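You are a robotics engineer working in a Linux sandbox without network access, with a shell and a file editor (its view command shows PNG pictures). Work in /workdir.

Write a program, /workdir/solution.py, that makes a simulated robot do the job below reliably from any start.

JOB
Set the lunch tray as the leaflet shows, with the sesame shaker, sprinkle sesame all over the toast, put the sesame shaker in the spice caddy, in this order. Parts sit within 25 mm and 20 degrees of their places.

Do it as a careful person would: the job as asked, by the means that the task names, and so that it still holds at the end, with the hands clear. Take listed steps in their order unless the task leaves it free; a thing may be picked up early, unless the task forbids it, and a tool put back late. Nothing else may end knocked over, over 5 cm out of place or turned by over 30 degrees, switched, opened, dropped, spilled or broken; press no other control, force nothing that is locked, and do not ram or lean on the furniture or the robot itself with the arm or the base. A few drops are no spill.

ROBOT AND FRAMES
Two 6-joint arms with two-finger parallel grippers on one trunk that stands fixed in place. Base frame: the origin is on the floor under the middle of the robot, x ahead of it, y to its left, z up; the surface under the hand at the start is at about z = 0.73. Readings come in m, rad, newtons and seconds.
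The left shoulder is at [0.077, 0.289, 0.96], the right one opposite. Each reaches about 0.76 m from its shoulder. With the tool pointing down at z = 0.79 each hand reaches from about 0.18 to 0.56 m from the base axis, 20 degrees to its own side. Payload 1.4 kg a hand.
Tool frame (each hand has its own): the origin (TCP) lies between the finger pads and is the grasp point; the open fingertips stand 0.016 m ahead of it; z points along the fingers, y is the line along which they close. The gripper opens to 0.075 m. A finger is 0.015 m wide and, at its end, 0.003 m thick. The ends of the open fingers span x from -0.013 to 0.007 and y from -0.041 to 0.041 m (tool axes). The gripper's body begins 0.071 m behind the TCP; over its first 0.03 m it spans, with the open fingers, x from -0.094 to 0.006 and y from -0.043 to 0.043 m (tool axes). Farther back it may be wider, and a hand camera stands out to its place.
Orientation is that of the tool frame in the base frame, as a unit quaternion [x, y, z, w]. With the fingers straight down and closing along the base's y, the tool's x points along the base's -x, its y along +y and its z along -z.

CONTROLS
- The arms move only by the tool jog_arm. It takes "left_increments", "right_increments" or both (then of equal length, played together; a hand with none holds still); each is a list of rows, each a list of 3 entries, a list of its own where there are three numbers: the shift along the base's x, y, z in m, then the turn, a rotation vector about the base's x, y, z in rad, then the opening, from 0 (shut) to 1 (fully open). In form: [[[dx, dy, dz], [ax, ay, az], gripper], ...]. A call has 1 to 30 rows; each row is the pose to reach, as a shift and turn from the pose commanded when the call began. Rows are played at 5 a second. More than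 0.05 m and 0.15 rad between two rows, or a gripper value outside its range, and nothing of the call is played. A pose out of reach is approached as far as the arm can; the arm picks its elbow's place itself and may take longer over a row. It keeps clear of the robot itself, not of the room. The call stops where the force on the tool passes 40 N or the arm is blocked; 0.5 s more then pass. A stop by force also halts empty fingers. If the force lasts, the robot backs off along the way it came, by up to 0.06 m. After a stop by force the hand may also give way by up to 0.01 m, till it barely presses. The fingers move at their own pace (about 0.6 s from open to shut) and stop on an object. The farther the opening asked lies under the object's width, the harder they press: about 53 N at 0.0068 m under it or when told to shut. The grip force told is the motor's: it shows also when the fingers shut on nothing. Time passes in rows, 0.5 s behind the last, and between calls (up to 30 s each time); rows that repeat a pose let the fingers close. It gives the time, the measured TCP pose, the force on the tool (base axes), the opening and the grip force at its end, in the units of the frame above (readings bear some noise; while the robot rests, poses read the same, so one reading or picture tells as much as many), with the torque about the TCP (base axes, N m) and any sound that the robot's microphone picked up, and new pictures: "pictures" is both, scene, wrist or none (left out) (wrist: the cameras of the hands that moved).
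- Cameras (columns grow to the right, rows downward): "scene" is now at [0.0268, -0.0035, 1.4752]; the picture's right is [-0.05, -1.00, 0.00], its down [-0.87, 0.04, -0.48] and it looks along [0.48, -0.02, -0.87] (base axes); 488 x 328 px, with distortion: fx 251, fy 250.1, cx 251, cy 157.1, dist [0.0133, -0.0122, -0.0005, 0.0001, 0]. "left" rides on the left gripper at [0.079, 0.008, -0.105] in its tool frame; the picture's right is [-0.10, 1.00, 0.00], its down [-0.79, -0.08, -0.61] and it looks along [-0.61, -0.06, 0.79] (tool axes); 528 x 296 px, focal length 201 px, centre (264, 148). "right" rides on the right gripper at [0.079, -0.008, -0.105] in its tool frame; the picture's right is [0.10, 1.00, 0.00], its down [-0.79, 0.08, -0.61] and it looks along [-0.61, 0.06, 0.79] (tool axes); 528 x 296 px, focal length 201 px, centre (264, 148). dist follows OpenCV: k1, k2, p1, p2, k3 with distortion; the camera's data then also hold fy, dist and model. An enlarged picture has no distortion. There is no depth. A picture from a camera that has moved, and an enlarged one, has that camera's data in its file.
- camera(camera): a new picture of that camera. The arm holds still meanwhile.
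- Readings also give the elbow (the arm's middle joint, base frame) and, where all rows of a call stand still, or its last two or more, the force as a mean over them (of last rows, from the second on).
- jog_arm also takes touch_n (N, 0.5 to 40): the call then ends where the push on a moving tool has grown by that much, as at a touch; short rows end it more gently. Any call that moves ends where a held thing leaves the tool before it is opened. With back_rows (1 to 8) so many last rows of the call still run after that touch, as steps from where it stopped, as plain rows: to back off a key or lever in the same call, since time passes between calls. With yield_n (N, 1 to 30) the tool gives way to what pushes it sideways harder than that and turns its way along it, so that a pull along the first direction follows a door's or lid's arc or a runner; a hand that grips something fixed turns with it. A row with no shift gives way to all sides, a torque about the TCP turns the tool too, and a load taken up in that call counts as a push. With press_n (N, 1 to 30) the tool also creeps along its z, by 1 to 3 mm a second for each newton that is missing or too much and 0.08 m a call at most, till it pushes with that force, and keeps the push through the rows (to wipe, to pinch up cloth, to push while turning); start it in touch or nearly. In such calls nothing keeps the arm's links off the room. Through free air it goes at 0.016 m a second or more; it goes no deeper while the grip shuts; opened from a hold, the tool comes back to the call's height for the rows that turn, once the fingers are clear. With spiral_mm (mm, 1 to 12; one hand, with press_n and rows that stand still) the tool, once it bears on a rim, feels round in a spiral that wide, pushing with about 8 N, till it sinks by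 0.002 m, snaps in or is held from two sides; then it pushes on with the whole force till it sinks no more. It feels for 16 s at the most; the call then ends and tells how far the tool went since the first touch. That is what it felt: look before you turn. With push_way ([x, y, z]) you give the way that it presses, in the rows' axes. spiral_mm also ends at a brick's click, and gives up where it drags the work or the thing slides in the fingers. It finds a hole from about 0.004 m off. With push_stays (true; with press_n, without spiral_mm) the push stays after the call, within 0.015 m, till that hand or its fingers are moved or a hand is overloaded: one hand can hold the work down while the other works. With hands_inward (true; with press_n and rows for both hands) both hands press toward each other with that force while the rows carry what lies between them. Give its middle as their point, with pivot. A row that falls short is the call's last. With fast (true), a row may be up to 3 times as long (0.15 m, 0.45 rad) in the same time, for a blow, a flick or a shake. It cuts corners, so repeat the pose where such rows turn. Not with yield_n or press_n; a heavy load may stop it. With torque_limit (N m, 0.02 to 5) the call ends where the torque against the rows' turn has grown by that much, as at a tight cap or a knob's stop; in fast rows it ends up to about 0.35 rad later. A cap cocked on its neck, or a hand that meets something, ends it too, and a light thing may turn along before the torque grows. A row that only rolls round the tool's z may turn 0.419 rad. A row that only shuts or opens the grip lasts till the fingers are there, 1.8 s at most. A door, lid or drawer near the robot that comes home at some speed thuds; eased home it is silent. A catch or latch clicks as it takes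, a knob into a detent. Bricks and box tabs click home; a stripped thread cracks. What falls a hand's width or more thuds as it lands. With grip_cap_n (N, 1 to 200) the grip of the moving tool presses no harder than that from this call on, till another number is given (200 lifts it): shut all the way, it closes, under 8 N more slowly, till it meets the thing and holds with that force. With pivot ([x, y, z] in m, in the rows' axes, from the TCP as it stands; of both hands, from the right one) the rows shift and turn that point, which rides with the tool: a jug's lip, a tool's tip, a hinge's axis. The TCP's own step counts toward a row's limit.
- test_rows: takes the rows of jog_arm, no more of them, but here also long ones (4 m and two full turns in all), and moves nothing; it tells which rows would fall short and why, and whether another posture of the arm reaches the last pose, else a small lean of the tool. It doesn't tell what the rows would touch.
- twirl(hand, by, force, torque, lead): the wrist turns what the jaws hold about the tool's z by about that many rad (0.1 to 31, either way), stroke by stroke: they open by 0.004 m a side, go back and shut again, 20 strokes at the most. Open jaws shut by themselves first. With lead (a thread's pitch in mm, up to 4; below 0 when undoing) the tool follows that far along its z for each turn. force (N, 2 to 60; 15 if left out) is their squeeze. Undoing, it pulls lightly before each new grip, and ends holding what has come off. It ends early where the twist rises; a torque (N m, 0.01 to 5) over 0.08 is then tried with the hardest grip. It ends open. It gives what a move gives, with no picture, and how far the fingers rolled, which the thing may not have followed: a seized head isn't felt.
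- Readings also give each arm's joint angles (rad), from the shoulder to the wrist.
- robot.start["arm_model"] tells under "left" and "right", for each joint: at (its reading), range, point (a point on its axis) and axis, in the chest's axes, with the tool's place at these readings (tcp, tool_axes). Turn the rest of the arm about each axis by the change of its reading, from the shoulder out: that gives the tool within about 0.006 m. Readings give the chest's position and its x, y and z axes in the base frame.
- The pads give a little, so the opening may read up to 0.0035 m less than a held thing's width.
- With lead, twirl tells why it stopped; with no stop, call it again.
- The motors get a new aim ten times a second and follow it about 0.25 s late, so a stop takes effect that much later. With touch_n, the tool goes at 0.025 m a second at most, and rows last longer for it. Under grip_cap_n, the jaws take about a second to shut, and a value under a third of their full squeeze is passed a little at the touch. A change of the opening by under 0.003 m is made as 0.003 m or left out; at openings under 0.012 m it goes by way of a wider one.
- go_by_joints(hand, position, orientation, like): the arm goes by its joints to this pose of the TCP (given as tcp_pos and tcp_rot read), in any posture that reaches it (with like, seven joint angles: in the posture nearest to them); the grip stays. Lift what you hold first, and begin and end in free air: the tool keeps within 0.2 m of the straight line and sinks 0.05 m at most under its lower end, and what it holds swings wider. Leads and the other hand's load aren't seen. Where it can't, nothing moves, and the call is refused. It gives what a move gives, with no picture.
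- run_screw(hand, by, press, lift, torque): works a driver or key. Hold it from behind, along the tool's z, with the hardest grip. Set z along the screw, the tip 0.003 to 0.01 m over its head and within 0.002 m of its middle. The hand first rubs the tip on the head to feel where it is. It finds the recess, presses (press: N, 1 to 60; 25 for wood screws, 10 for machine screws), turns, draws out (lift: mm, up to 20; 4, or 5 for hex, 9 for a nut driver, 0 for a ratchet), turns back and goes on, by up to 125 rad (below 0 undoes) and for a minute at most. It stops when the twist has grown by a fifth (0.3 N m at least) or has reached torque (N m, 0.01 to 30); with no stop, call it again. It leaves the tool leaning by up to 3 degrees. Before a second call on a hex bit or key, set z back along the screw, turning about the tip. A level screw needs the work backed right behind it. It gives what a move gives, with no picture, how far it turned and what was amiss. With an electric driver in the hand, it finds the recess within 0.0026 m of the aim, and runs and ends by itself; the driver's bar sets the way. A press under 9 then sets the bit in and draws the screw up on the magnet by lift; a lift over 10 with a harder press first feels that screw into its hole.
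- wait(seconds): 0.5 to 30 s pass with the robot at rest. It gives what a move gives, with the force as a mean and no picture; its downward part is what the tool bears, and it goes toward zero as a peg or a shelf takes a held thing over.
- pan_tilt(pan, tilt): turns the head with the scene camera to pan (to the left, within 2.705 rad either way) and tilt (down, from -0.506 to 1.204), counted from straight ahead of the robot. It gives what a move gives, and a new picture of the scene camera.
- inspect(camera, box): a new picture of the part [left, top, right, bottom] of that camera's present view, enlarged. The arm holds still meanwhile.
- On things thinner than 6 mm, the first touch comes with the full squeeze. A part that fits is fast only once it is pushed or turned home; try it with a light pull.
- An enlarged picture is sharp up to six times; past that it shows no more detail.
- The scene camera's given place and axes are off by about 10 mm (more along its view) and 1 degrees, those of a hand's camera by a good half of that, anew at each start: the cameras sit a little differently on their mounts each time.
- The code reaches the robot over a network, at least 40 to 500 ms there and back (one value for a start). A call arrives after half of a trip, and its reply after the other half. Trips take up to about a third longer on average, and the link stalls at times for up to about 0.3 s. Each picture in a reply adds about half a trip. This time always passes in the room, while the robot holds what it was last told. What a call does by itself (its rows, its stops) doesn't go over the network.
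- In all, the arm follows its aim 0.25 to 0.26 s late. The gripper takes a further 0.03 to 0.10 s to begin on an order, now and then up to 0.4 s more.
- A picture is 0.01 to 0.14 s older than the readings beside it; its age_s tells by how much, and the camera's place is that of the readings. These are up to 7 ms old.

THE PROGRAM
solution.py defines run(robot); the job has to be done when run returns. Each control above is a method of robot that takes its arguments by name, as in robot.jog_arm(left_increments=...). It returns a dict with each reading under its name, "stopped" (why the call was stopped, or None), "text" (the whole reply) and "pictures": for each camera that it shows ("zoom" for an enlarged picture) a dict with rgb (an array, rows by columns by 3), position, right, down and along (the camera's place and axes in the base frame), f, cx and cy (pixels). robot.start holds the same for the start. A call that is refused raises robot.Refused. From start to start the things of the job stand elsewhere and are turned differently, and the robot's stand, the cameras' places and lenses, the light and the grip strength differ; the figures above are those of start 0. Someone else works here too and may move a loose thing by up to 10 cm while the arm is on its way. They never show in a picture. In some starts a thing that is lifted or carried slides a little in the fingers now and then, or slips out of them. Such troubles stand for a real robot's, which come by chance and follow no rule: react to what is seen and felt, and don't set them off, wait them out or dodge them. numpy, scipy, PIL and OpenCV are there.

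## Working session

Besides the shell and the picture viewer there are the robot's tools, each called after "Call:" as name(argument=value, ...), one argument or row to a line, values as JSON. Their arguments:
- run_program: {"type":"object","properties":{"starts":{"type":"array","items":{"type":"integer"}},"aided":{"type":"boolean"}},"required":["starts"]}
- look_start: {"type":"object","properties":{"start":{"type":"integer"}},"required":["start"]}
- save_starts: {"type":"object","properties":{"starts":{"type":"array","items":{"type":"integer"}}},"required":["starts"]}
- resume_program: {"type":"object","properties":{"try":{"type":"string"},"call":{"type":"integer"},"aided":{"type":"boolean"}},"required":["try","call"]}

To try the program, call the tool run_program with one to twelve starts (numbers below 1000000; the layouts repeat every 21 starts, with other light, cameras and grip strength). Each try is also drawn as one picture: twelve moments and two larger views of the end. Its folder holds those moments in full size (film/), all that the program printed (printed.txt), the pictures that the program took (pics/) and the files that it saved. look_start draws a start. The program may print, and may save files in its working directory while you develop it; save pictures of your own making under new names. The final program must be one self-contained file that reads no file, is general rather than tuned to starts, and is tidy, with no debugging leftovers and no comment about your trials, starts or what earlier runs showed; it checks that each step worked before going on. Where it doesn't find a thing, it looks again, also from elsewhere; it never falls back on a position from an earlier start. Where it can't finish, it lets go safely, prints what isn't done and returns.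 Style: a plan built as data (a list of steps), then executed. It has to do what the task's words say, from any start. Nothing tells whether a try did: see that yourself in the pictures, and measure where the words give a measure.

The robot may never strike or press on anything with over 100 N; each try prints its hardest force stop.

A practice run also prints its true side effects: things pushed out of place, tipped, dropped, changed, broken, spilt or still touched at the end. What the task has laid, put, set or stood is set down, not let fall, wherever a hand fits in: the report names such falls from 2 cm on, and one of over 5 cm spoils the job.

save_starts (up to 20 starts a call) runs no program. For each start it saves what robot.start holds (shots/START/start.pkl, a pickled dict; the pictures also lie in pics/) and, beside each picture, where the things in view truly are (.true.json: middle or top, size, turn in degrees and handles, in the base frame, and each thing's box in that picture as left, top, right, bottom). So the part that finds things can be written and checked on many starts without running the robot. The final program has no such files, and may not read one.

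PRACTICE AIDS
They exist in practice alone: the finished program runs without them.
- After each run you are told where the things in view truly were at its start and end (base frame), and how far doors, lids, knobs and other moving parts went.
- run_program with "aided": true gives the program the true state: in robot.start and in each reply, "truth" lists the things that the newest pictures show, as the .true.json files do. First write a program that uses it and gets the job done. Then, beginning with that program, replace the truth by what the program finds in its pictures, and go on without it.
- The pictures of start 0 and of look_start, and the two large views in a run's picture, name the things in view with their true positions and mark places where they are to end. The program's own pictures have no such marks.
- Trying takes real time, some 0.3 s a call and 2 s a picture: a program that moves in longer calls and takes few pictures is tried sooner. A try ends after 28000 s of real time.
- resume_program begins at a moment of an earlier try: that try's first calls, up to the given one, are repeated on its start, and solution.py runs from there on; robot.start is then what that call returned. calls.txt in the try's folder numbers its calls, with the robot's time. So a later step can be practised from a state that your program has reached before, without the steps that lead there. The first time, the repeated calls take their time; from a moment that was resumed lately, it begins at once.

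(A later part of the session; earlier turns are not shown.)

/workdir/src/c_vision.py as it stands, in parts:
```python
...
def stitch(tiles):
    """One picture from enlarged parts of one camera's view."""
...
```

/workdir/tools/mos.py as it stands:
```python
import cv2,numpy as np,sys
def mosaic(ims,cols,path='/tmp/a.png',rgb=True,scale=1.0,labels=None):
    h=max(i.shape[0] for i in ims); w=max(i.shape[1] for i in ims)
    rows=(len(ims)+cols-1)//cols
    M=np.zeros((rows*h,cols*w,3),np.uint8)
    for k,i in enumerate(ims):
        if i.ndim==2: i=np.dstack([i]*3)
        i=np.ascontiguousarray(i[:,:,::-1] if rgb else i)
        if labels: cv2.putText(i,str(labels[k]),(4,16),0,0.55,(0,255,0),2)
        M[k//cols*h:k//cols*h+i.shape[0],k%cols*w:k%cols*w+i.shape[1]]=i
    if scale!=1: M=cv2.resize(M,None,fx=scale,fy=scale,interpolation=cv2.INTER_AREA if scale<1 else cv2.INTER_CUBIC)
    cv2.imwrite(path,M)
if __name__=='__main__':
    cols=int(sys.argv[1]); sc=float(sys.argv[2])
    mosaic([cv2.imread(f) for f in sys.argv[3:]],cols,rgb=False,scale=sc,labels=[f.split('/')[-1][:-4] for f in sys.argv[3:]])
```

```bash
cd /workdir && cat src/c_vision.py src/d_arm.py tools/dv.py solution.py
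```

```text
# ---------------------------------------------------------------- pictures

TRAY_HUE = np.array([1.0, 0.81, 0.29])


class View:
    """A picture with its pinhole camera; the camera's frame has x right, y down and z along."""

    def __init__(self, picture, gains=(1.0, 1.0, 1.0), pose=None):
        self.rgb = picture["rgb"].astype(np.float32) * np.float32(gains)
        self.given = frame(picture["position"], Rotation.from_matrix(
            np.c_[picture["right"], picture["down"], picture["along"]]).as_matrix())
        self.pose = self.given if pose is None else pose
        self.f, self.centre = picture["f"], np.array([picture["cx"], picture["cy"]]) - 0.5
        self.size = np.array(self.rgb.shape[1::-1])
        self.blocked = np.zeros(self.rgb.shape[:2], np.float32)
        self.layers = {}

    def local(self, points):
        return (np.asarray(points) - self.pose[:3, 3]) @ self.pose[:3, :3]

    def project(self, points):
        p = self.local(points)
        return self.f * p[..., :2] / np.maximum(p[..., 2:], 1e-3) + self.centre

    def rays(self, pixels):
        p = (np.asarray(pixels, float) - self.centre) / self.f
        return unit(np.concatenate([p, np.ones_like(p[..., :1])], -1) @ self.pose[:3, :3].T)

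    def on_level(self, pixels, z):
        rays = self.rays(pixels)
        return self.pose[:3, 3] + rays * ((z - self.pose[2, 3]) / rays[..., 2:])

    def mask(self, points, margin=0):
        """Where the convex hull of the points lies in the picture."""
        mask = np.zeros(self.rgb.shape[:2], np.uint8)
        points = points[self.local(points)[:, 2] > 0.01]
        if len(points) > 2:
            hull = cv2.convexHull(np.round(self.project(points)).astype(np.int32))
            cv2.fillConvexPoly(mask, hull, 1)
            if margin:
                cv2.polylines(mask, [hull], True, 1, 2 * margin)
        return mask.astype(np.float32)

    def block(self, points, margin=3):
        self.blocked = np.maximum(self.blocked, self.mask(points, margin))

    def layer(self, colour):
        """How much each pixel is of that colour, from 0 to 1."""
        if not self.layers:
            r, g, b = np.moveaxis(cv2.GaussianBlur(self.rgb, (0, 0), 0.6) + 3.0, -1, 0)
            gr, br = g / r, b / r
            wood = (abs(gr - 0.70) < 0.05) & (abs(br - 0.42) < 0.08)
            level = np.median(r[wood]) if wood.mean() > 0.02 else 150.0
            near = [cv2.blur(x.astype(np.float32), (int(self.f / 4), int(self.f / 4))) for x in (wood * r, wood)]
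            shade = r * (near[1] + 0.02) / (near[0] + 0.02 * level)
            m = self.layers
            m["blue"] = ramp(br, 1.1, 1.4) * ramp(gr, 0.95, 1.1) * ramp(b / g, 1.05, 1.2) * ramp(b, 30, 50)
            m["purple"] = ramp(b / g, 1.12, 1.35) * ramp(gr, 0.95, 0.82) * ramp(br, 0.7, 0.9)
            m["green"] = ramp(gr, 0.92, 1.2) * ramp(g / b, 1.1, 1.25)
            m["pale"] = ramp(br, 0.53, 0.72) * ramp(r / level, 0.4, 0.55) * ramp(gr, 0.72, 0.8) * (1 - m["green"])
            m["yellow"] = ramp(gr - br, 0.37, 0.47) * ramp(gr, 0.70, 0.75) * ramp(gr, 1.0, 0.92)
            m["orange"] = ramp(gr, 0.63, 0.56) * ramp(br, 0.32, 0.22) * ramp(gr - br, 0.17, 0.25)
            m["red"] = ramp(gr, 0.56, 0.42) * ramp(gr - br, 0.27, 0.19) * ramp(br, 0.7, 0.55)
            m["dark"] = ramp(shade, 0.85, 0.65) * ramp(gr, 0.88, 0.8) * ramp(gr, 0.45, 0.52) * ramp(br, 0.2, 0.27)
            m["carton"] = np.minimum(m["pale"] + m["blue"], 1)
            m["cup"] = np.minimum(m["pale"] + m["purple"], 1)
        return self.layers[colour]

    def plan_view(self, image, z, corner, shape, cell):
        """The image as it would lie on the level z: rows along the base's y, columns along its x."""
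        k = np.array([[self.f, 0, self.centre[0]], [0, self.f, self.centre[1]], [0, 0, 1]])
        plane = np.c_[[cell, 0, 0], [0, cell, 0], np.r_[corner, z] - self.pose[:3, 3]]
        return cv2.warpPerspective(image, k @ self.pose[:3, :3].T @ plane, tuple(shape),
                                   flags=cv2.INTER_LINEAR | cv2.WARP_INVERSE_MAP)


def sample(image, pixels, outside=0.0):
    pixels = np.asarray(pixels, np.float32)
    flat = pixels.reshape(-1, pixels.shape[-2], 2)
    values = cv2.remap(image, flat, None, cv2.INTER_LINEAR, borderValue=outside)
    return values.reshape(pixels.shape[:-1] + image.shape[2:])


def stitch(tiles):
    """One picture from enlarged parts of one camera's view."""
    f = tiles[0]["f"]
    spans = np.array([np.array([-t["cx"], -t["cy"], t["rgb"].shape[1] - t["cx"], t["rgb"].shape[0] - t["cy"]])
                      * f / t["f"] for t in tiles])
    low = spans[:, :2].min(0)
    size = (spans[:, 2:].max(0) - low).astype(int)
    rgb = np.zeros((size[1], size[0], 3), np.uint8)
    for t in tiles:
        k = f / t["f"]
        move = np.array([[k, 0, k * (0.5 - t["cx"]) - low[0] - 0.5], [0, k, k * (0.5 - t["cy"]) - low[1] - 0.5]])
        cv2.warpAffine(t["rgb"], move, tuple(size), rgb, cv2.INTER_LINEAR, cv2.BORDER_TRANSPARENT)
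    return dict(tiles[0], rgb=rgb, f=f, cx=-low[0], cy=-low[1])


def white_balance(picture):
    """Gains that give the tray its usual hue."""
    rgb = picture["rgb"].reshape(-1, 3).astype(float) + 1
    hue = rgb / rgb[:, :1]
    tray = (hue[:, 1] - hue[:, 2] > 0.44) & (abs(hue[:, 1] - 0.81) < 0.1) & (rgb[:, 0] > 100) & (rgb[:, 0] < 250)
    return TRAY_HUE / np.median(hue[tray], 0) if tray.sum() > 500 else np.ones(3)


def detect(view, name, low, high, z=TABLE, yaws=None, cell=0.0025):
    """The best upright pose of a thing with its middle between two corners, and how well it matches."""
    shape = SHAPES[name]
    reach = int(max(np.linalg.norm(points[:, :2], axis=1).max() for _, _, points in shape.probes) / cell) + 2
    corner = np.asarray(low) - reach * cell
    size = ((np.asarray(high) - low) / cell).astype(int) + 2 * reach + 1
    plans = [view.plan_view(view.layer(colour) * (1 - view.blocked), z + points[0, 2], corner, size, cell)
             for colour, _, points in shape.probes]
    if yaws is None:
        yaws = [0.0] if shape.period is None else np.arange(0, shape.period, 2.0 / reach)
    best = (-1.0, None)
    for yaw in yaws:
        total = 0.0
        for plan, (_, weight, points) in zip(plans, shape.probes):
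            cells = np.round(points @ about(2, yaw).T / cell).astype(int) + reach
            kernel = np.zeros((2 * reach + 1,) * 2, np.float32)
            np.add.at(kernel, (cells[:, 1], cells[:, 0]), weight / len(points))
            total = total + cv2.matchTemplate(plan, kernel, cv2.TM_CCORR)
        _, score, _, at = cv2.minMaxLoc(total)
        if score > best[0]:
            best = (score, frame(np.r_[low + np.array(at) * cell, z], about(2, yaw)))
    return best


def outline(view, points, spacing=5.0, most=70):
    """Points on the seen edge of a convex body, with their outward directions in the picture."""
    points = points[view.local(points)[:, 2] > 0.02]
    if len(points) < 3:
        return np.zeros((0, 3)), np.zeros((0, 2))
    pixels = view.project(points)
    ring = cv2.convexHull(pixels.astype(np.float32), returnPoints=False).ravel()
    ahead = np.roll(ring, -1)
    steps = pixels[ahead] - pixels[ring]
    lengths = np.linalg.norm(steps, axis=1) + 1e-9
    ends = np.cumsum(lengths)
    along = np.linspace(0, ends[-1], int(np.clip(ends[-1] / spacing, 16, 1500)), endpoint=False)
    k = np.searchsorted(ends, along, "right")
    share = 1 - (ends[k] - along) / lengths[k]
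    found = points[ring[k]] + share[:, None] * (points[ahead[k]] - points[ring[k]])
    normals = steps[k] @ [[0, -1], [1, 0]] / lengths[k, None]
    pixels = view.project(found)
    inside = np.flatnonzero(np.all((pixels > 4) & (pixels < view.size - 5), 1))
    inside = inside[::len(inside) // most + 1]
    return found[inside], normals[inside]


def visible_edges(view, poses, names):
    """(name, colour, points, normals) of each outline, without what the robot or a nearer thing hides."""
    edges, hidden = [], view.blocked
    order = sorted(poses, key=lambda n: np.inf if n == "tray" else np.linalg.norm(
        apply(poses[n], SHAPES[n].points).mean(0) - view.pose[:3, 3]))
    for name in order:
        for colour, points in SHAPES[name].outlines if name in names else []:
            found, normals = outline(view, apply(poses[name], points))
            if len(found):
                free = sample(hidden, view.project(found)) < 0.5
                if free.sum() > 3:
                    edges.append((name, colour, found[free], normals[free]))
        if SHAPES[name].hides:
            hidden = np.maximum(hidden, view.mask(apply(poses[name], SHAPES[name].points), 2))
    return edges


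def find_edges(view, colour, points, normals, reach):
    """How far out along each normal the colour ends (pixels), and how clearly."""
    steps = np.arange(-reach - 3, reach + 3.1, 0.5)
    pixels = view.project(points)
    profile = sample(view.layer(colour), pixels[:, None] + steps[:, None] * normals[:, None])
    drop = (profile[:, 1:-11] + profile[:, 3:-9] - profile[:, 9:-3] - profile[:, 11:-1]) / 2
    k = np.argmax(drop * np.exp(-0.5 * (steps[6:-6] / reach) ** 2), 1)
    offset, clarity = steps[6:-6][k], drop[np.arange(len(k)), k]
    fine = np.arange(-3, 3.1, 0.5)
    rgb = sample(view.rgb, pixels[:, None] + (offset[:, None] + fine)[..., None] * normals[:, None])
    change = rgb[:, -3:].mean(1) - rgb[:, :3].mean(1)
    slope = np.maximum(np.einsum("nkc,nc->nk", np.diff(rgb, axis=1), change), 0) ** 2
    offset = offset + slope @ (fine[1:] - 0.25) / (slope.sum(1) + 1e-9)
    return offset, clarity * (sample(view.blocked, pixels + offset[:, None] * normals, 1.0) < 0.5)


def align(view, poses, span):
    """Turns the view's camera by up to span (rad) so that the known things lie on their edges."""
    edges = visible_edges(view, poses, [n for n in poses if n != "leaflet"])
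    steps = np.linspace(-span, span, 2 * int(span / 0.012) + 1)
    turns = grid(steps, steps, steps[::3] - steps[::3].mean())
    matrices, score = turn(turns), -2.0 * np.sum((turns / span) ** 2, 1)
    for _, colour, points, normals in edges:
        p = view.local(points[::2]) @ matrices
        pixels = view.f * p[..., :2] / np.maximum(p[..., 2:], 1e-3) + view.centre
        layer = cv2.GaussianBlur(view.layer(colour), (0, 0), 1.5)
        seen = sample(view.blocked, pixels, 1.0) < 0.5
        score += (seen * (sample(layer, pixels - 3 * normals[::2]) - sample(layer, pixels + 3 * normals[::2]))).sum(1)
    view.pose = view.pose @ frame(rotation=matrices[np.argmax(score)])


def skew(vector):
    return np.cross(np.eye(3), vector)


def fit(view, poses, spreads, camera=None, reaches=(8, 5, 3, 2, 2)):
    """Moves the things, and the camera if it has a prior, till the outlines lie on the picture's edges.

    spreads gives, for each thing to use, how far its pose may be off (a twist of standard deviations);
    camera is (expected pose, 6 x 6 covariance). Returns the new poses, the share of each outline that
    was found and the number of its points in view, and the information that the picture gave on the camera.
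    """
    poses, first, names = dict(poses), dict(poses), list(spreads)
    column = {name: 6 + 6 * k for k, name in enumerate(names)}
    size = 6 + 6 * len(names)
    prior = np.diag(np.r_[np.zeros(6), np.concatenate([np.maximum(spreads[n], 1e-5) ** -2.0 for n in names])])
    expected, trust = (view.pose, np.eye(6) * 1e14) if camera is None else (camera[0], np.linalg.inv(camera[1]))
    for reach in reaches:
        blocks, seen = [], {name: np.zeros(2) for name in names}
        for name, colour, points, normals in visible_edges(view, poses, names):
            offset, clarity = find_edges(view, colour, points, normals, reach)
            seen[name] += np.sum((clarity > 0.25) & (abs(offset) < 1.5)), len(points)
            p = view.local(points)
            pull = view.f / p[:, 2:] * np.c_[normals, -np.sum(normals * p[:, :2], 1) / p[:, 2]] @ view.pose[:3, :3].T
            rows = np.zeros((len(points), size))
            rows[:, :6] = -np.c_[pull, np.cross(points - view.pose[:3, 3], pull)]
            rows[:, column[name]:column[name] + 6] = np.c_[pull, np.cross(points - poses[name][:3, 3], pull)]
            blocks.append((rows, offset, ramp(clarity, 0.15, 0.45)))
        back = prior @ np.concatenate([np.zeros(6)] + [gap(poses[n], first[n]) for n in names])
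        step = np.zeros(size)
        for scale in (reach, reach / 2, reach / 3, reach / 4):
            normal, right = prior.copy(), back.copy()
            for rows, offset, weight in blocks:
                weight = weight / (1 + ((offset - rows @ step) / max(scale, 0.7)) ** 2) ** 2
                mean, share = weight @ rows, 1 / (weight.sum() + 10.0)  # blur widens a whole outline alike
                normal += rows.T @ (rows * weight[:, None]) - share * np.outer(mean, mean)
                right += rows.T @ (offset * weight) - share * mean * (weight @ offset)
            shown = normal[:6, :6] - normal[:6, 6:] @ np.linalg.solve(normal[6:, 6:], normal[6:, :6])
            normal[:6, :6] += trust
            right[:6] += trust @ gap(view.pose, expected)
            step = np.linalg.solve(normal, right)
        view.pose = nudged(view.pose, step[:6])
        for name in names:
            poses[name] = nudged(poses[name], step[column[name]:column[name] + 6])
    return poses, {name: (hits / max(count, 1), count) for name, (hits, count) in seen.items()}, shown


# ---------------------------------------------------------------- the robot's build

OPENING = 0.075
WRIST_TO_TCP = np.array([0.044, 0.0, 0.1665])
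UPPER_ARM, FOREARM, FOREARM_BEND, WRIST_LINK = 0.264, 0.25224, 0.2402, 0.074
JOINT_LOW = np.array([-2.583, -1.536, 0.035, -1.536, 0.035, -2.059])
JOINT_HIGH = np.array([3.019, 2.059, 3.054, 1.536, 3.107, 2.059])
FINGERTIP = np.array([0.005, 0.0017, 0.016])
# A finger's sections: z, x from, x to, thickness.
FINGER = np.array([[0.016, -0.008, 0.006, 0.003], [-0.004, -0.020, 0.007, 0.007], [-0.066, -0.082, 0.009, 0.028],
                   [-0.085, -0.094, 0.009, 0.029]])


def shoulder(hand):
    return np.array([0.06, 0.3 * SIDE[hand], 0.96])


def chain(hand, joints):
    """The tool's pose, and a point on each joint's axis with that axis, for any array of joint angles."""
    s, q = SIDE[hand], np.moveaxis(np.asarray(joints, float), -1, 0)
    links = (([0, 0, 0], 2, -s, q[0]), ([0.02, 0, 0], 1, 1, q[1]), ([0, 0, UPPER_ARM], 1, 1, q[2]),
             ([-0.06, 0, 0.245], 1, 1, q[3]), ([0, 0, WRIST_LINK], 0, -s, q[4] - np.pi / 2), ([0, 0, 0], 2, -s, q[5]))
    pose, points, axes = frame(shoulder(hand)), [], []
    for offset, axis, sign, angle in links:
        pose = pose @ frame(offset, about(axis, sign * angle))
        points.append(pose[..., :3, 3])
        axes.append(sign * pose[..., :3, axis])
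    return pose @ frame(WRIST_TO_TCP), np.stack(points, -2), np.stack(axes, -2)


def joints_for(hand, tool):
    """Joint angles for tool poses, and the room (rad) that is left to the nearest limit; below 0 is out of reach."""
    s, rotation = SIDE[hand], tool[..., :3, :3]
    wrist = tool[..., :3, 3] - rotation @ WRIST_TO_TCP - shoulder(hand)
    azimuth = np.arctan2(wrist[..., 1], wrist[..., 0])
    local = about(2, -azimuth) @ rotation
    pitch = np.arctan2(local[..., 0, 2], local[..., 2, 2]) % (2 * np.pi)
    out = np.hypot(wrist[..., 0], wrist[..., 1]) - 0.02 - WRIST_LINK * np.sin(pitch)
    up = wrist[..., 2] - WRIST_LINK * np.cos(pitch)
    stretch = (out ** 2 + up ** 2 - UPPER_ARM ** 2 - FOREARM ** 2) / (2 * UPPER_ARM * FOREARM)
    bend = np.arccos(np.clip(stretch, -1, 1))
    lift = np.arctan2(out, up) - np.arctan2(FOREARM * np.sin(bend), UPPER_ARM + FOREARM * np.cos(bend))
    joints = np.stack([-s * azimuth, lift, bend + FOREARM_BEND, pitch - lift - bend - FOREARM_BEND,
                       np.pi / 2 + s * np.arcsin(np.clip(local[..., 1, 2], -1, 1)),
                       -s * np.arctan2(local[..., 1, 0], local[..., 1, 1])], -1)
    room = np.minimum(joints - JOINT_LOW, JOINT_HIGH - joints).min(-1)
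    return joints, np.minimum(room, 1.5 * (0.97 - stretch))


def finger_corners(width, side):
    return np.array([[x, side * (width / 2 + y), z] for z, x0, x1, thick in FINGER for x in (x0, x1) for y in (0, thick)])


BODY_CORNERS = grid([-0.094, 0.009], [-0.045, 0.045], [-0.071, -0.105])


def fingertips_in(view):
    """The pixels of the two open fingers' tips, seen against the tray."""
    warmth = cv2.GaussianBlur(view.rgb[..., 0] - view.rgb[..., 2], (0, 0), 0.8)
    fingers = cv2.morphologyEx((warmth < 0.33 * np.median(warmth)).astype(np.uint8), cv2.MORPH_OPEN, np.ones((2, 2)))
    _, parts = cv2.connectedComponents(fingers)
    tips = []
    for half in np.array_split(np.arange(view.size[0]), 2):
        foot = parts[-3, half]
        if not foot.any():
            return None
        v, u = np.nonzero(parts == np.bincount(foot[foot > 0]).argmax())
        top = v <= v.min() + 2
        tips.append([u[top].mean(), v.min() + 2.5 - top.sum() / (v == v.min() + 2).sum()])
    return np.array(tips)


def fit_mount(view, tool, width):
    """The camera's true pose on the hand, from where it sees the fingertips; None if they aren't seen."""
    pixels = fingertips_in(view)
    if pixels is None:
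        return None
    given = inverse(tool) @ view.given
    tips = np.array([(FINGERTIP + [0, width / 2, 0]) * [1, side, 1] for side in (-1, 1)])
    spread = np.array([0.008, 0.008, 0.008, 0.01, 0.01, 0.01])

    def misfit(twist):
        view.pose = nudged(given, twist)
        return np.r_[(view.project(tips) - pixels).ravel() / 0.7, twist / spread]

    result = least_squares(misfit, np.zeros(6), x_scale=spread)
    return nudged(given, result.x) if result.cost < 40 else None

import sys,glob,pickle,time
sys.path[:0]=['/workdir/tools']
from mos import mosaic
import os
for _f in sorted(glob.glob('/workdir/src/*.py')): exec(compile(open(_f).read(),_f,'exec'))
np.set_printoptions(precision=3,suppress=True,linewidth=170)
NAMES={'tray':'lunch tray','plate':'toast plate','bowl':'goulash bowl','salad':'sprout salad dish','milk':'small milk pack','mandarin':'mandarin','jelly':'grape jelly cup','spoon':'school spoon','straw':'drinking straw','shaker':'sesame shaker','caddy':'caddy'}
def true_poses(T):
    P={}
    for k,n in NAMES.items():
        if n in T:
            t=T[n]; c=t.get('centre',t.get('top')); z=t['foot_top_z'][0] if 'foot_top_z' in t else 0.73
            P[k]=frame([c[0],c[1],z],about(2,np.radians(t['yaw'])))
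    return P
def draw(view,poses,scale=1):
    im=np.clip(view.rgb,0,255).astype(np.uint8); im[view.blocked>0]//=2
    im=cv2.resize(im,None,fx=scale,fy=scale,interpolation=cv2.INTER_CUBIC)
    for name,col,pts,nrm in visible_edges(view,poses,list(poses)):
        for u in view.project(pts): cv2.circle(im,tuple(np.round(((u+0.5)*scale-0.5)*16).astype(int)),16,(0,255,255),-1,cv2.LINE_AA,4)
    return im
def tool_of(r,h): return frame(r[h+'_tcp_pos'],Rotation.from_quat(r[h+'_tcp_rot']).as_matrix())
def q_of(r,h): return np.delete(r[h+'_joint angles'],2)
def block_hand(v,mount,width):
    keep=v.pose; v.pose=mount
    for s in (-1,1):
        c=finger_corners(width,s)
        for k in range(3): v.block(c[4*k:4*k+8],3)
    v.block(BODY_CORNERS,3); v.pose=keep
import numpy as np, pickle, cv2
from scipy.spatial.transform import Rotation as Rot
SIDE={'left':1.0,'right':-1.0}
def rx(a): return Rot.from_rotvec([a,0,0]).as_matrix()
def ry(a): return Rot.from_rotvec([0,a,0]).as_matrix()
def rz(a): return Rot.from_rotvec([0,0,a]).as_matrix()
DOWN=np.diag([-1.,1.,-1.])
def fk(hand,q,full=False):
    s=SIDE[hand]; q0,q1,_,q3,q4,q5,q6=q
    R=rz(-s*q0); p=np.array([0.06,0.3*s,0.96]); pts=[p.copy()]; ax=[np.array([0,0,-s])]
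    p=p+R@[0.02,0,0]; pts.append(p); ax.append(R[:,1]); R=R@ry(q1)
    p=p+R@[0,0,0.264]; pts.append(p); ax.append(R[:,1]); R=R@ry(q3)
    p=p+R@[-0.06,0,0.245]; pts.append(p); ax.append(R[:,1]); R=R@ry(q4)
    p=p+R@[0,0,0.074]; pts.append(p); ax.append(-s*R[:,0]); R=R@rx(-s*(q5-np.pi/2))
    pts.append(p); ax.append(-s*R[:,2]); R=R@rz(-s*q6)
    p=p+R@[0.044,0,0.1665]
    return (p,R,pts,ax) if full else (p,R)
def pose(r,h): return np.array(r[h+'_tcp_pos']),Rot.from_quat(r[h+'_tcp_rot']).as_matrix()
def proj(p, X):
    d=np.array(X)-p['position']; z=d@p['along']
    return p['cx']+p['f']*(d@p['right'])/z, p['cy']+p['f']*(d@p['down'])/z
class Bot:
    def __init__(s,robot): s.robot=robot; s.r=robot.start; s.g={'left':1.,'right':1.}
    def go(s,h,p,R,g=None,step=0.04,**kw):
        if g is not None: s.g[h]=g
        p0,R0=pose(s.r,h); d=np.array(p)-p0; w=Rot.from_matrix(R@R0.T).as_rotvec()
        n=int(max(1,np.ceil(np.linalg.norm(d)/step),np.ceil(np.linalg.norm(w)/0.12)))
        rows=[[list(d*(i+1)/n),list(w*(i+1)/n),s.g[h]] for i in range(n)]
        s.r=s.robot.jog_arm(**{h+'_increments':rows},**kw)
        if s.r['stopped']: print('stopped',s.r['stopped'])
        return s.r
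    def zoom(s,cam,X,w):
        p=s.pic[cam]; H,W=p['rgb'].shape[:2]
        u,v=proj(p,X); h=w*H/W
        u=np.clip(u,w/2,W-w/2); v=np.clip(v,h/2,H-h/2)
        return s.robot.inspect(camera=cam,box=[int(u-w/2),int(v-h/2),int(u+w/2),int(v+h/2)])
LO=np.array([-2.583,-1.536,0.035,-1.536,0.035,-2.059]); HI=np.array([3.019,2.059,3.054,1.536,3.107,2.059])
def ik(hand,p,R):
    s=SIDE[hand]; W=p-R@[0.044,0,0.1665]-[0.06,0.3*s,0.96]
    az=np.arctan2(W[1],W[0]); L=rz(-az)@R
    a=-np.arcsin(L[1,2]); th=np.arctan2(L[0,2],L[2,2])%(2*np.pi); b=np.arctan2(L[1,0],L[1,1])
    r=np.hypot(W[0],W[1])-0.02-0.074*np.sin(th); z=W[2]-0.074*np.cos(th)
    L1,L2=0.264,0.25224; c=(r*r+z*z-L1*L1-L2*L2)/(2*L1*L2)
    if abs(c)>0.95: return None
    e=np.arccos(c); q1=np.arctan2(r,z)-np.arctan2(L2*np.sin(e),L1+L2*np.cos(e)); q3=e+0.2402
    q=np.array([-s*az,q1,q3,th-q1-q3,np.pi/2-s*a,-s*b])
    return q if np.all(q>LO+0.1) and np.all(q<HI-0.1) else None
import zlib
N=7
def run(robot):
    b=Bot(robot); out={'start':robot.start,'tiles':[],'wrist':[],'fing':[]}; b.pic={}
    s=robot.start
    rng=np.random.default_rng(zlib.crc32(s['pictures']['scene']['rgb'].tobytes()))
    park={'left':[0.10,0.62,1.05],'right':[0.10,-0.62,1.05]}
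    for h in park: b.go(h,park[h],rz(SIDE[h]*0.8)@DOWN)
    r=robot.pan_tilt(pan=-0.08,tilt=1.0); b.pic.update(r['pictures']); out['full']=r
    p=b.pic['scene']
    uv=np.array([proj(p,[x,y,0.73]) for x in (0.16,0.92) for y in (-0.70,0.58)])
    lo=np.maximum(uv.min(0),0); hi=np.minimum(uv.max(0),[488,328])
    w=(hi[0]-lo[0])/3; h=max((hi[1]-lo[1])/2,w*328/488); w=h*488/328
    for v in np.linspace(lo[1],hi[1]-h,2):
        for u in np.linspace(lo[0],hi[0]-w,3):
            out['tiles'].append(robot.inspect(camera='scene',box=[int(u),int(v),int(u+w),int(v+h)]))
    T={t['name']:t for z in out['tiles']+[r,s] for t in z['truth']}
    out['T']=T
    c=np.array(T['lunch tray']['centre'])
    X=np.array(T['school lunch leaflet']['centre'])+[-0.05,-0.07,-0.07] if 'school lunch leaflet' in T else [c[0]+0.31,c[1]-0.08,0.79]
    out['leaf']=b.zoom('scene',X,81)
    for h in ('left','right'):
        sd=SIDE[h]
        b.go(h,[0.33,sd*0.3,0.98],DOWN)
        for g in (0,1):
            b.go(h,[c[0]-0.03,c[1]+sd*0.05,0.90],DOWN,g=g)
            r=b.go(h,[c[0]-0.03,c[1]+sd*0.05,0.90],DOWN,g=g,pictures='wrist'); out['wrist'].append((h,r))
            out['fing'].append((h,r,robot.inspect(camera=h,box=[158,60,370,179])))
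        k=0
        while k<N:
            p=np.array([rng.uniform(0.25,0.56),sd*rng.uniform(-0.08,0.42),rng.uniform(0.89,0.95)])
            R=Rot.from_rotvec([rng.normal(0,0.25),rng.normal(-0.05,0.2),0]).as_matrix()@rz(rng.uniform(-1.6,1.6))@DOWN
            p0,R0=pose(b.r,h); w=Rot.from_matrix(R@R0.T).as_rotvec()
            if p[0]>0.48 and sd*p[1]<0.28: continue
            if any(ik(h,p0+(p-p0)*t,Rot.from_rotvec(w*t).as_matrix()@R0) is None for t in np.linspace(0.1,1,10)): continue
            if min((p+R@x)[2] for x in ([0.1,0,-0.1],[-0.094,0.07,-0.07],[-0.094,-0.07,-0.07]))<0.89: continue
            r=b.go(h,p,R,pictures='wrist'); out['wrist'].append((h,r)); k+=1
        b.go(h,[0.33,sd*0.3,0.98],DOWN); b.go(h,park[h],rz(sd*0.8)@DOWN)
    pickle.dump(out,open('survey.pkl','wb'))
```

View /workdir/start0/pics/000_scene.png

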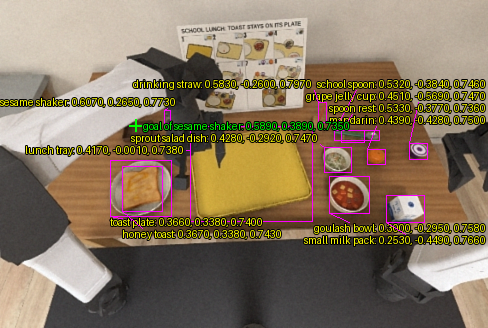

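```bash
cd /workdir && ls runs/007_start0 runs/007_start0/film runs/007_start0/pics | head -80; cat /tmp/t1.py; cat /tmp/t6.py; python3 -c "
import pickle
d=pickle.load(open('runs/007_start0/survey.pkl','rb'))
for k,v in d['T'].items(): print(k,v)
print(d['wrist'][3][1]['text'])
"
```

```text
runs/007_start0:
calls.txt
film
film.png
pics
printed.txt
solution.py
survey.pkl

runs/007_start0/film:
00_0s.png
01_5s.png
02_13s.png
03_19s.png
04_24s.png
05_38s.png
06_43s.png
07_56s.png
08_62s.png
09_68s.png
10_81s.png
11_84s.png

runs/007_start0/pics:
000_left.json
000_left.png
000_right.json
000_right.png
000_scene.json
000_scene.png
004_scene.json
004_scene.png
005_zoom.json
005_zoom.png
006_zoom.json
006_zoom.png
007_zoom.json
007_zoom.png
008_zoom.json
008_zoom.png
009_zoom.json
009_zoom.png
010_zoom.json
010_zoom.png
011_zoom.json
011_zoom.png
015_left.json
015_left.png
016_zoom.json
016_zoom.png
019_left.json
019_left.png
020_zoom.json
020_zoom.png
021_left.json
021_left.png
023_left.json
023_left.png
024_left.json
024_left.png
026_left.json
026_left.png
027_left.json
027_left.png
029_left.json
029_left.png
030_left.json
030_left.png
037_right.json
037_right.png
038_zoom.json
038_zoom.png
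041_right.json
041_right.png
042_zoom.json
042_zoom.png
043_right.json
043_right.png
044_right.json
044_right.png
exec(open('/workdir/tools/dv.py').read())
ims=[]
for i in range(10):
    o=pickle.load(open(f'runs/007_start{i}/survey.pkl','rb'))
    pic=stitch([z['pictures']['zoom'] for z in o['tiles']]); v=View(pic,white_balance(pic))
    v.blocked=cv2.dilate((pic['rgb'].max(2)==0).astype(np.float32),np.ones((5,5)))
    P=true_poses(o['T']); Q={}; t0=time.time(); s=''
    for n in SHAPES:
        z=TABLE+{'spoon':0.012,'straw':0.005}.get(n,0)
        yaws=np.arange(-0.5,0.5,0.025)-np.pi/2 if n=='leaflet' else None
        sc,p=detect(v,n,[0.15,-0.72],[0.85,0.6],z,yaws,cell=0.005 if n in('tray','leaflet') else 0.0025); Q[n]=p
        e=np.linalg.norm((p-P[n])[:2,3])*1000 if n in P else 0
        s+='%s %.2f%s '%(n[:3],sc,'!!%d'%e if e>35 else '')
    print(i,s,round(time.time()-t0,1))
    Q,seen,_=fit(v,Q,{n:np.array([.01,.01,0,0,0,0.2 if SHAPES[n].period else 0]) for n in Q if n!='leaflet'},(v.given,np.diag([1e-3,1e-3,0.015,0.02,0.02,1e-3])**2))
    ns=[n for n in P]; A=np.array([Q[n][:2,3] for n in ns]); B=np.array([P[n][:2,3] for n in ns])
    M,_=cv2.estimateAffinePartial2D(A,B,method=cv2.LMEDS); k=np.hypot(*M[0,:2]); E=(A@M[:,:2].T+M[:,2]-B)*1000
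    print('    scale %.4f'%k,gap(v.given,v.pose),' '.join('%.1f,%.1f(%.1f)'%(*e,seen[n][0]) for e,n in zip(E,ns)))
    ims.append(draw(v,Q))
mosaic([ims[0],ims[6]],1)
exec(open('/workdir/tools/dv.py').read())
from scipy.optimize import minimize
from collections import defaultdict
D=pickle.load(open('/tmp/D.pkl','rb'))
G=defaultdict(list)
def feats(d):
    h=d['h']; T,pts,ax=chain(h,d['q']); p=d['cam'][:3,3]
    J=np.vstack([np.cross(ax,p-pts).T,ax.T])
    def rigid(R,o): return np.block([[R,-skew(p-o)@R],[0*R,R]])
    A=about(2,-SIDE[h]*d['q'][0]); t=T[:3,3]
    m=[1.0,0.6,0.5]; c=[(pts[1]+pts[2])/2,(pts[2]+pts[3])/2,(pts[4]+t)/2]
    tau=np.array([0]+[sum(m[k]*9.8*np.cross(c[k]-pts[j],-UP)@ax[j] for k in range(min(j-1,2),3)) for j in range(1,5)]+[0])
    return dict(J=J,tool=rigid(T[:3,:3],t),arm=rigid(A,t),base=rigid(np.eye(3),shoulder(h)),grav=J*tau,tcp=rigid(np.eye(3),t))
for d in D:
    if d['ok']>0.7:
        d['F']=feats(d); d['e']=gap(d['T']@d['mount'],d['cam']); d['C']=np.linalg.inv(d['info']+np.eye(6)*10); G[d['i'],d['h']].append(d)
keys=['J','tool','arm','base','grav']
def build(x,g):
    s=np.exp(x); sd=np.r_[s[:6],[s[6]]*3,[s[7]]*3,[s[8]]*3,[s[9]]*3,[s[10]]*3,[s[11]]*3,[s[12]]*6]
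    F=np.vstack([np.hstack([d['F'][k] for k in keys]) for d in g]); K=(F*sd**2)@F.T
    for k,d in enumerate(g):
        K[6*k:6*k+6,6*k:6*k+6]+=d['C']*s[13]**2+(d['F']['J']*s[14:20]**2)@d['F']['J'].T+(d['F']['tcp']*np.r_[[s[20]]*3,[s[21]]*3]**2)@d['F']['tcp'].T
    mu=np.concatenate([d['F']['tool'][:,[0,2,4]]@x[22:25]*0.01+d['F']['grav'][:,1:5]@x[25:29]*0.01 for d in g])
    return K,np.concatenate([d['e'] for d in g])-mu
def nll(x):
    t=0
    for g in G.values():
        K,e=build(x,g); L=np.linalg.cholesky(K); z=np.linalg.solve(L,e); t+=0.5*z@z+np.log(np.diag(L)).sum()
    return t
x0=np.r_[np.log([.02]*6+[.002,.01,.003,.02,.002,.005,.002,1]+[.002]*6+[.0005,.002]),np.zeros(7)]
r=minimize(nll,x0,method='L-BFGS-B',bounds=[(-9,2)]*22+[(-5,5)]*7,options=dict(maxiter=60)); x=r.x; s=np.exp(x)*1000
print('J',s[:6],'tool',s[6:8],'arm',s[8:10],'base',s[10:12],'grav',s[12],'meas',s[13],'\nnoiseJ',s[14:20],'tcp',s[20:22],'mean tool x,z,pitch',x[22:25]*10,'grav',x[25:29]*10,r.fun)
E=[]
for g in G.values():
    K,e=build(x,g); Ki=np.linalg.inv(K); a=Ki@e
    for k,d in enumerate(g):
        sl=slice(6*k,6*k+6)
        if k>1: E.append(np.linalg.solve(d['F']['tcp'],np.linalg.solve(Ki[sl,sl],a[sl])))
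print('LOO',np.std(E,0)*1000,np.median(np.abs(E),0)*1000)
lunch tray {'name': 'lunch tray', 'centre': [0.417, -0.001, 0.738], 'size': [0.36, 0.28, 0.016], 'yaw': -80.0, 'tilt': 0, 'foot_top_z': [0.73, 0.746]}
toast plate {'name': 'toast plate', 'centre': [0.366, 0.338, 0.74], 'size': [0.188, 0.188, 0.02], 'yaw': -78.0, 'tilt': 0, 'foot_top_z': [0.73, 0.75]}
goulash bowl {'name': 'goulash bowl', 'centre': [0.3, -0.295, 0.758], 'size': [0.112, 0.112, 0.057], 'yaw': -89.0, 'tilt': 0, 'foot_top_z': [0.73, 0.787]}
sprout salad dish {'name': 'sprout salad dish', 'centre': [0.428, -0.292, 0.747], 'size': [0.088, 0.088, 0.035], 'yaw': -99.0, 'tilt': 0, 'foot_top_z': [0.73, 0.765]}
small milk pack {'name': 'small milk pack', 'centre': [0.253, -0.449, 0.766], 'size': [0.054, 0.054, 0.072], 'yaw': -90.0, 'tilt': 0, 'foot_top_z': [0.73, 0.802]}
mandarin {'name': 'mandarin', 'centre': [0.439, -0.428, 0.75], 'size': [0.054, 0.054, 0.04], 'yaw': 102.0, 'tilt': 0, 'foot_top_z': [0.73, 0.77]}
grape jelly cup {'name': 'grape jelly cup', 'centre': [0.451, -0.569, 0.747], 'size': [0.052, 0.052, 0.034], 'yaw': -43.0, 'tilt': 0, 'foot_top_z': [0.73, 0.763]}
school spoon {'name': 'school spoon', 'centre': [0.532, -0.384, 0.746], 'size': [0.151, 0.032, 0.008], 'yaw': -102.0, 'tilt': 0, 'foot_top_z': [0.742, 0.75]}
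drinking straw {'name': 'drinking straw', 'centre': [0.583, -0.26, 0.797], 'size': [0.006, 0.006, 0.125], 'yaw': -108.0, 'tilt': 0, 'foot_top_z': [0.735, 0.86]}
sesame shaker {'name': 'sesame shaker', 'centre': [0.607, 0.265, 0.773], 'size': [0.042, 0.042, 0.086], 'yaw': 20.0, 'tilt': 0, 'foot_top_z': [0.73, 0.816]}
honey toast {'name': 'honey toast', 'centre': [0.367, 0.338, 0.743], 'corners': [[0.318, 0.273, 0.747], [0.438, 0.305, 0.75], [0.415, 0.4, 0.739], [0.296, 0.378, 0.747]], 'top_z': 0.752}
caddy {'name': 'caddy', 'top': [0.589, 0.389, 0.735], 'size': [0.09, 0.07], 'yaw': -86.0}
spoon rest {'name': 'spoon rest', 'centre': [0.533, -0.377, 0.736], 'size': [0.075, 0.032, 0.012], 'yaw': -102.0, 'tilt': 0, 'foot_top_z': [0.73, 0.742]}
clock: 26.3
left_tcp_pos: [0.4444, 0.2445, 0.9279]
left_tcp_rot: [0.457, 0.862, 0.073, 0.208]
left_force: [3.5, -0.2, 0.4]
left_ft_torque: [0.04, 0.05, -0.05]
left_width: 0.0749
left_grip_force: 0.0
left_joint angles: [0.236, 0.187, 0.0, 1.873, 0.641, 1.609, -0.747]
left_elbow: [0.1271, 0.2839, 1.2191]
right_tcp_pos: [0.1344, -0.5858, 1.0281]
right_tcp_rot: [0.286, 0.958, -0.007, 0.0]
right_force: [0.4, 0.4, -1.1]
right_ft_torque: [-0.02, 0.01, 0.02]
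right_width: 0.0749
right_grip_force: 0.0
right_joint angles: [-1.222, 0.227, 0.0, 1.379, 1.524, 1.58, -0.644]
right_elbow: [0.0871, -0.3751, 1.2171]
left joints allow a turn about the tool's z of: [1.222, -2.793]
chest position: [-0.0001, 0.0002, 0.96]
chest axes: [[1.0, 0.0, 0.0], [0.0, 1.0, 0.0], [0.0, 0.0, 1.0]]
head pan, tilt: [-0.08, 0.998]
```

```bash
cd /workdir && cat > /tmp/v1.py <<'EOF'
exec(open('/workdir/tools/dv.py').read())
ims=[]
for i in (0,5):
    o=pickle.load(open(f'runs/007_start{i}/survey.pkl','rb'))
    pic=stitch([z['pictures']['zoom'] for z in o['tiles']]); ims.append(pic['rgb']); print(pic['rgb'].shape)
mosaic(ims,1)
EOF
python3 /tmp/v1.py; ls runs/006_start0 runs/006_start0/*/ | head -50
```

```text
(655, 1419, 3)
(655, 1415, 3)
runs/006_start0:
calls.txt
film
film.png
geo.pkl
pics
printed.txt
solution.py

runs/006_start0/film/:
00_0s.png
01_6s.png
02_12s.png
03_17s.png
04_22s.png
05_30s.png
06_30s.png
07_38s.png
08_45s.png
09_50s.png
10_57s.png
11_60s.png

runs/006_start0/pics/:
000_left.json
000_left.png
000_right.json
000_right.png
000_scene.json
000_scene.png
006_right.json
006_right.png
007_zoom.json
007_zoom.png
011_right.json
011_right.png
012_zoom.json
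012_zoom.png
016_right.json
016_right.png
017_zoom.json
017_zoom.png
020_right.json
020_right.png
021_zoom.json
021_zoom.png
025_right.json
025_right.png
026_zoom.json
026_zoom.png
```

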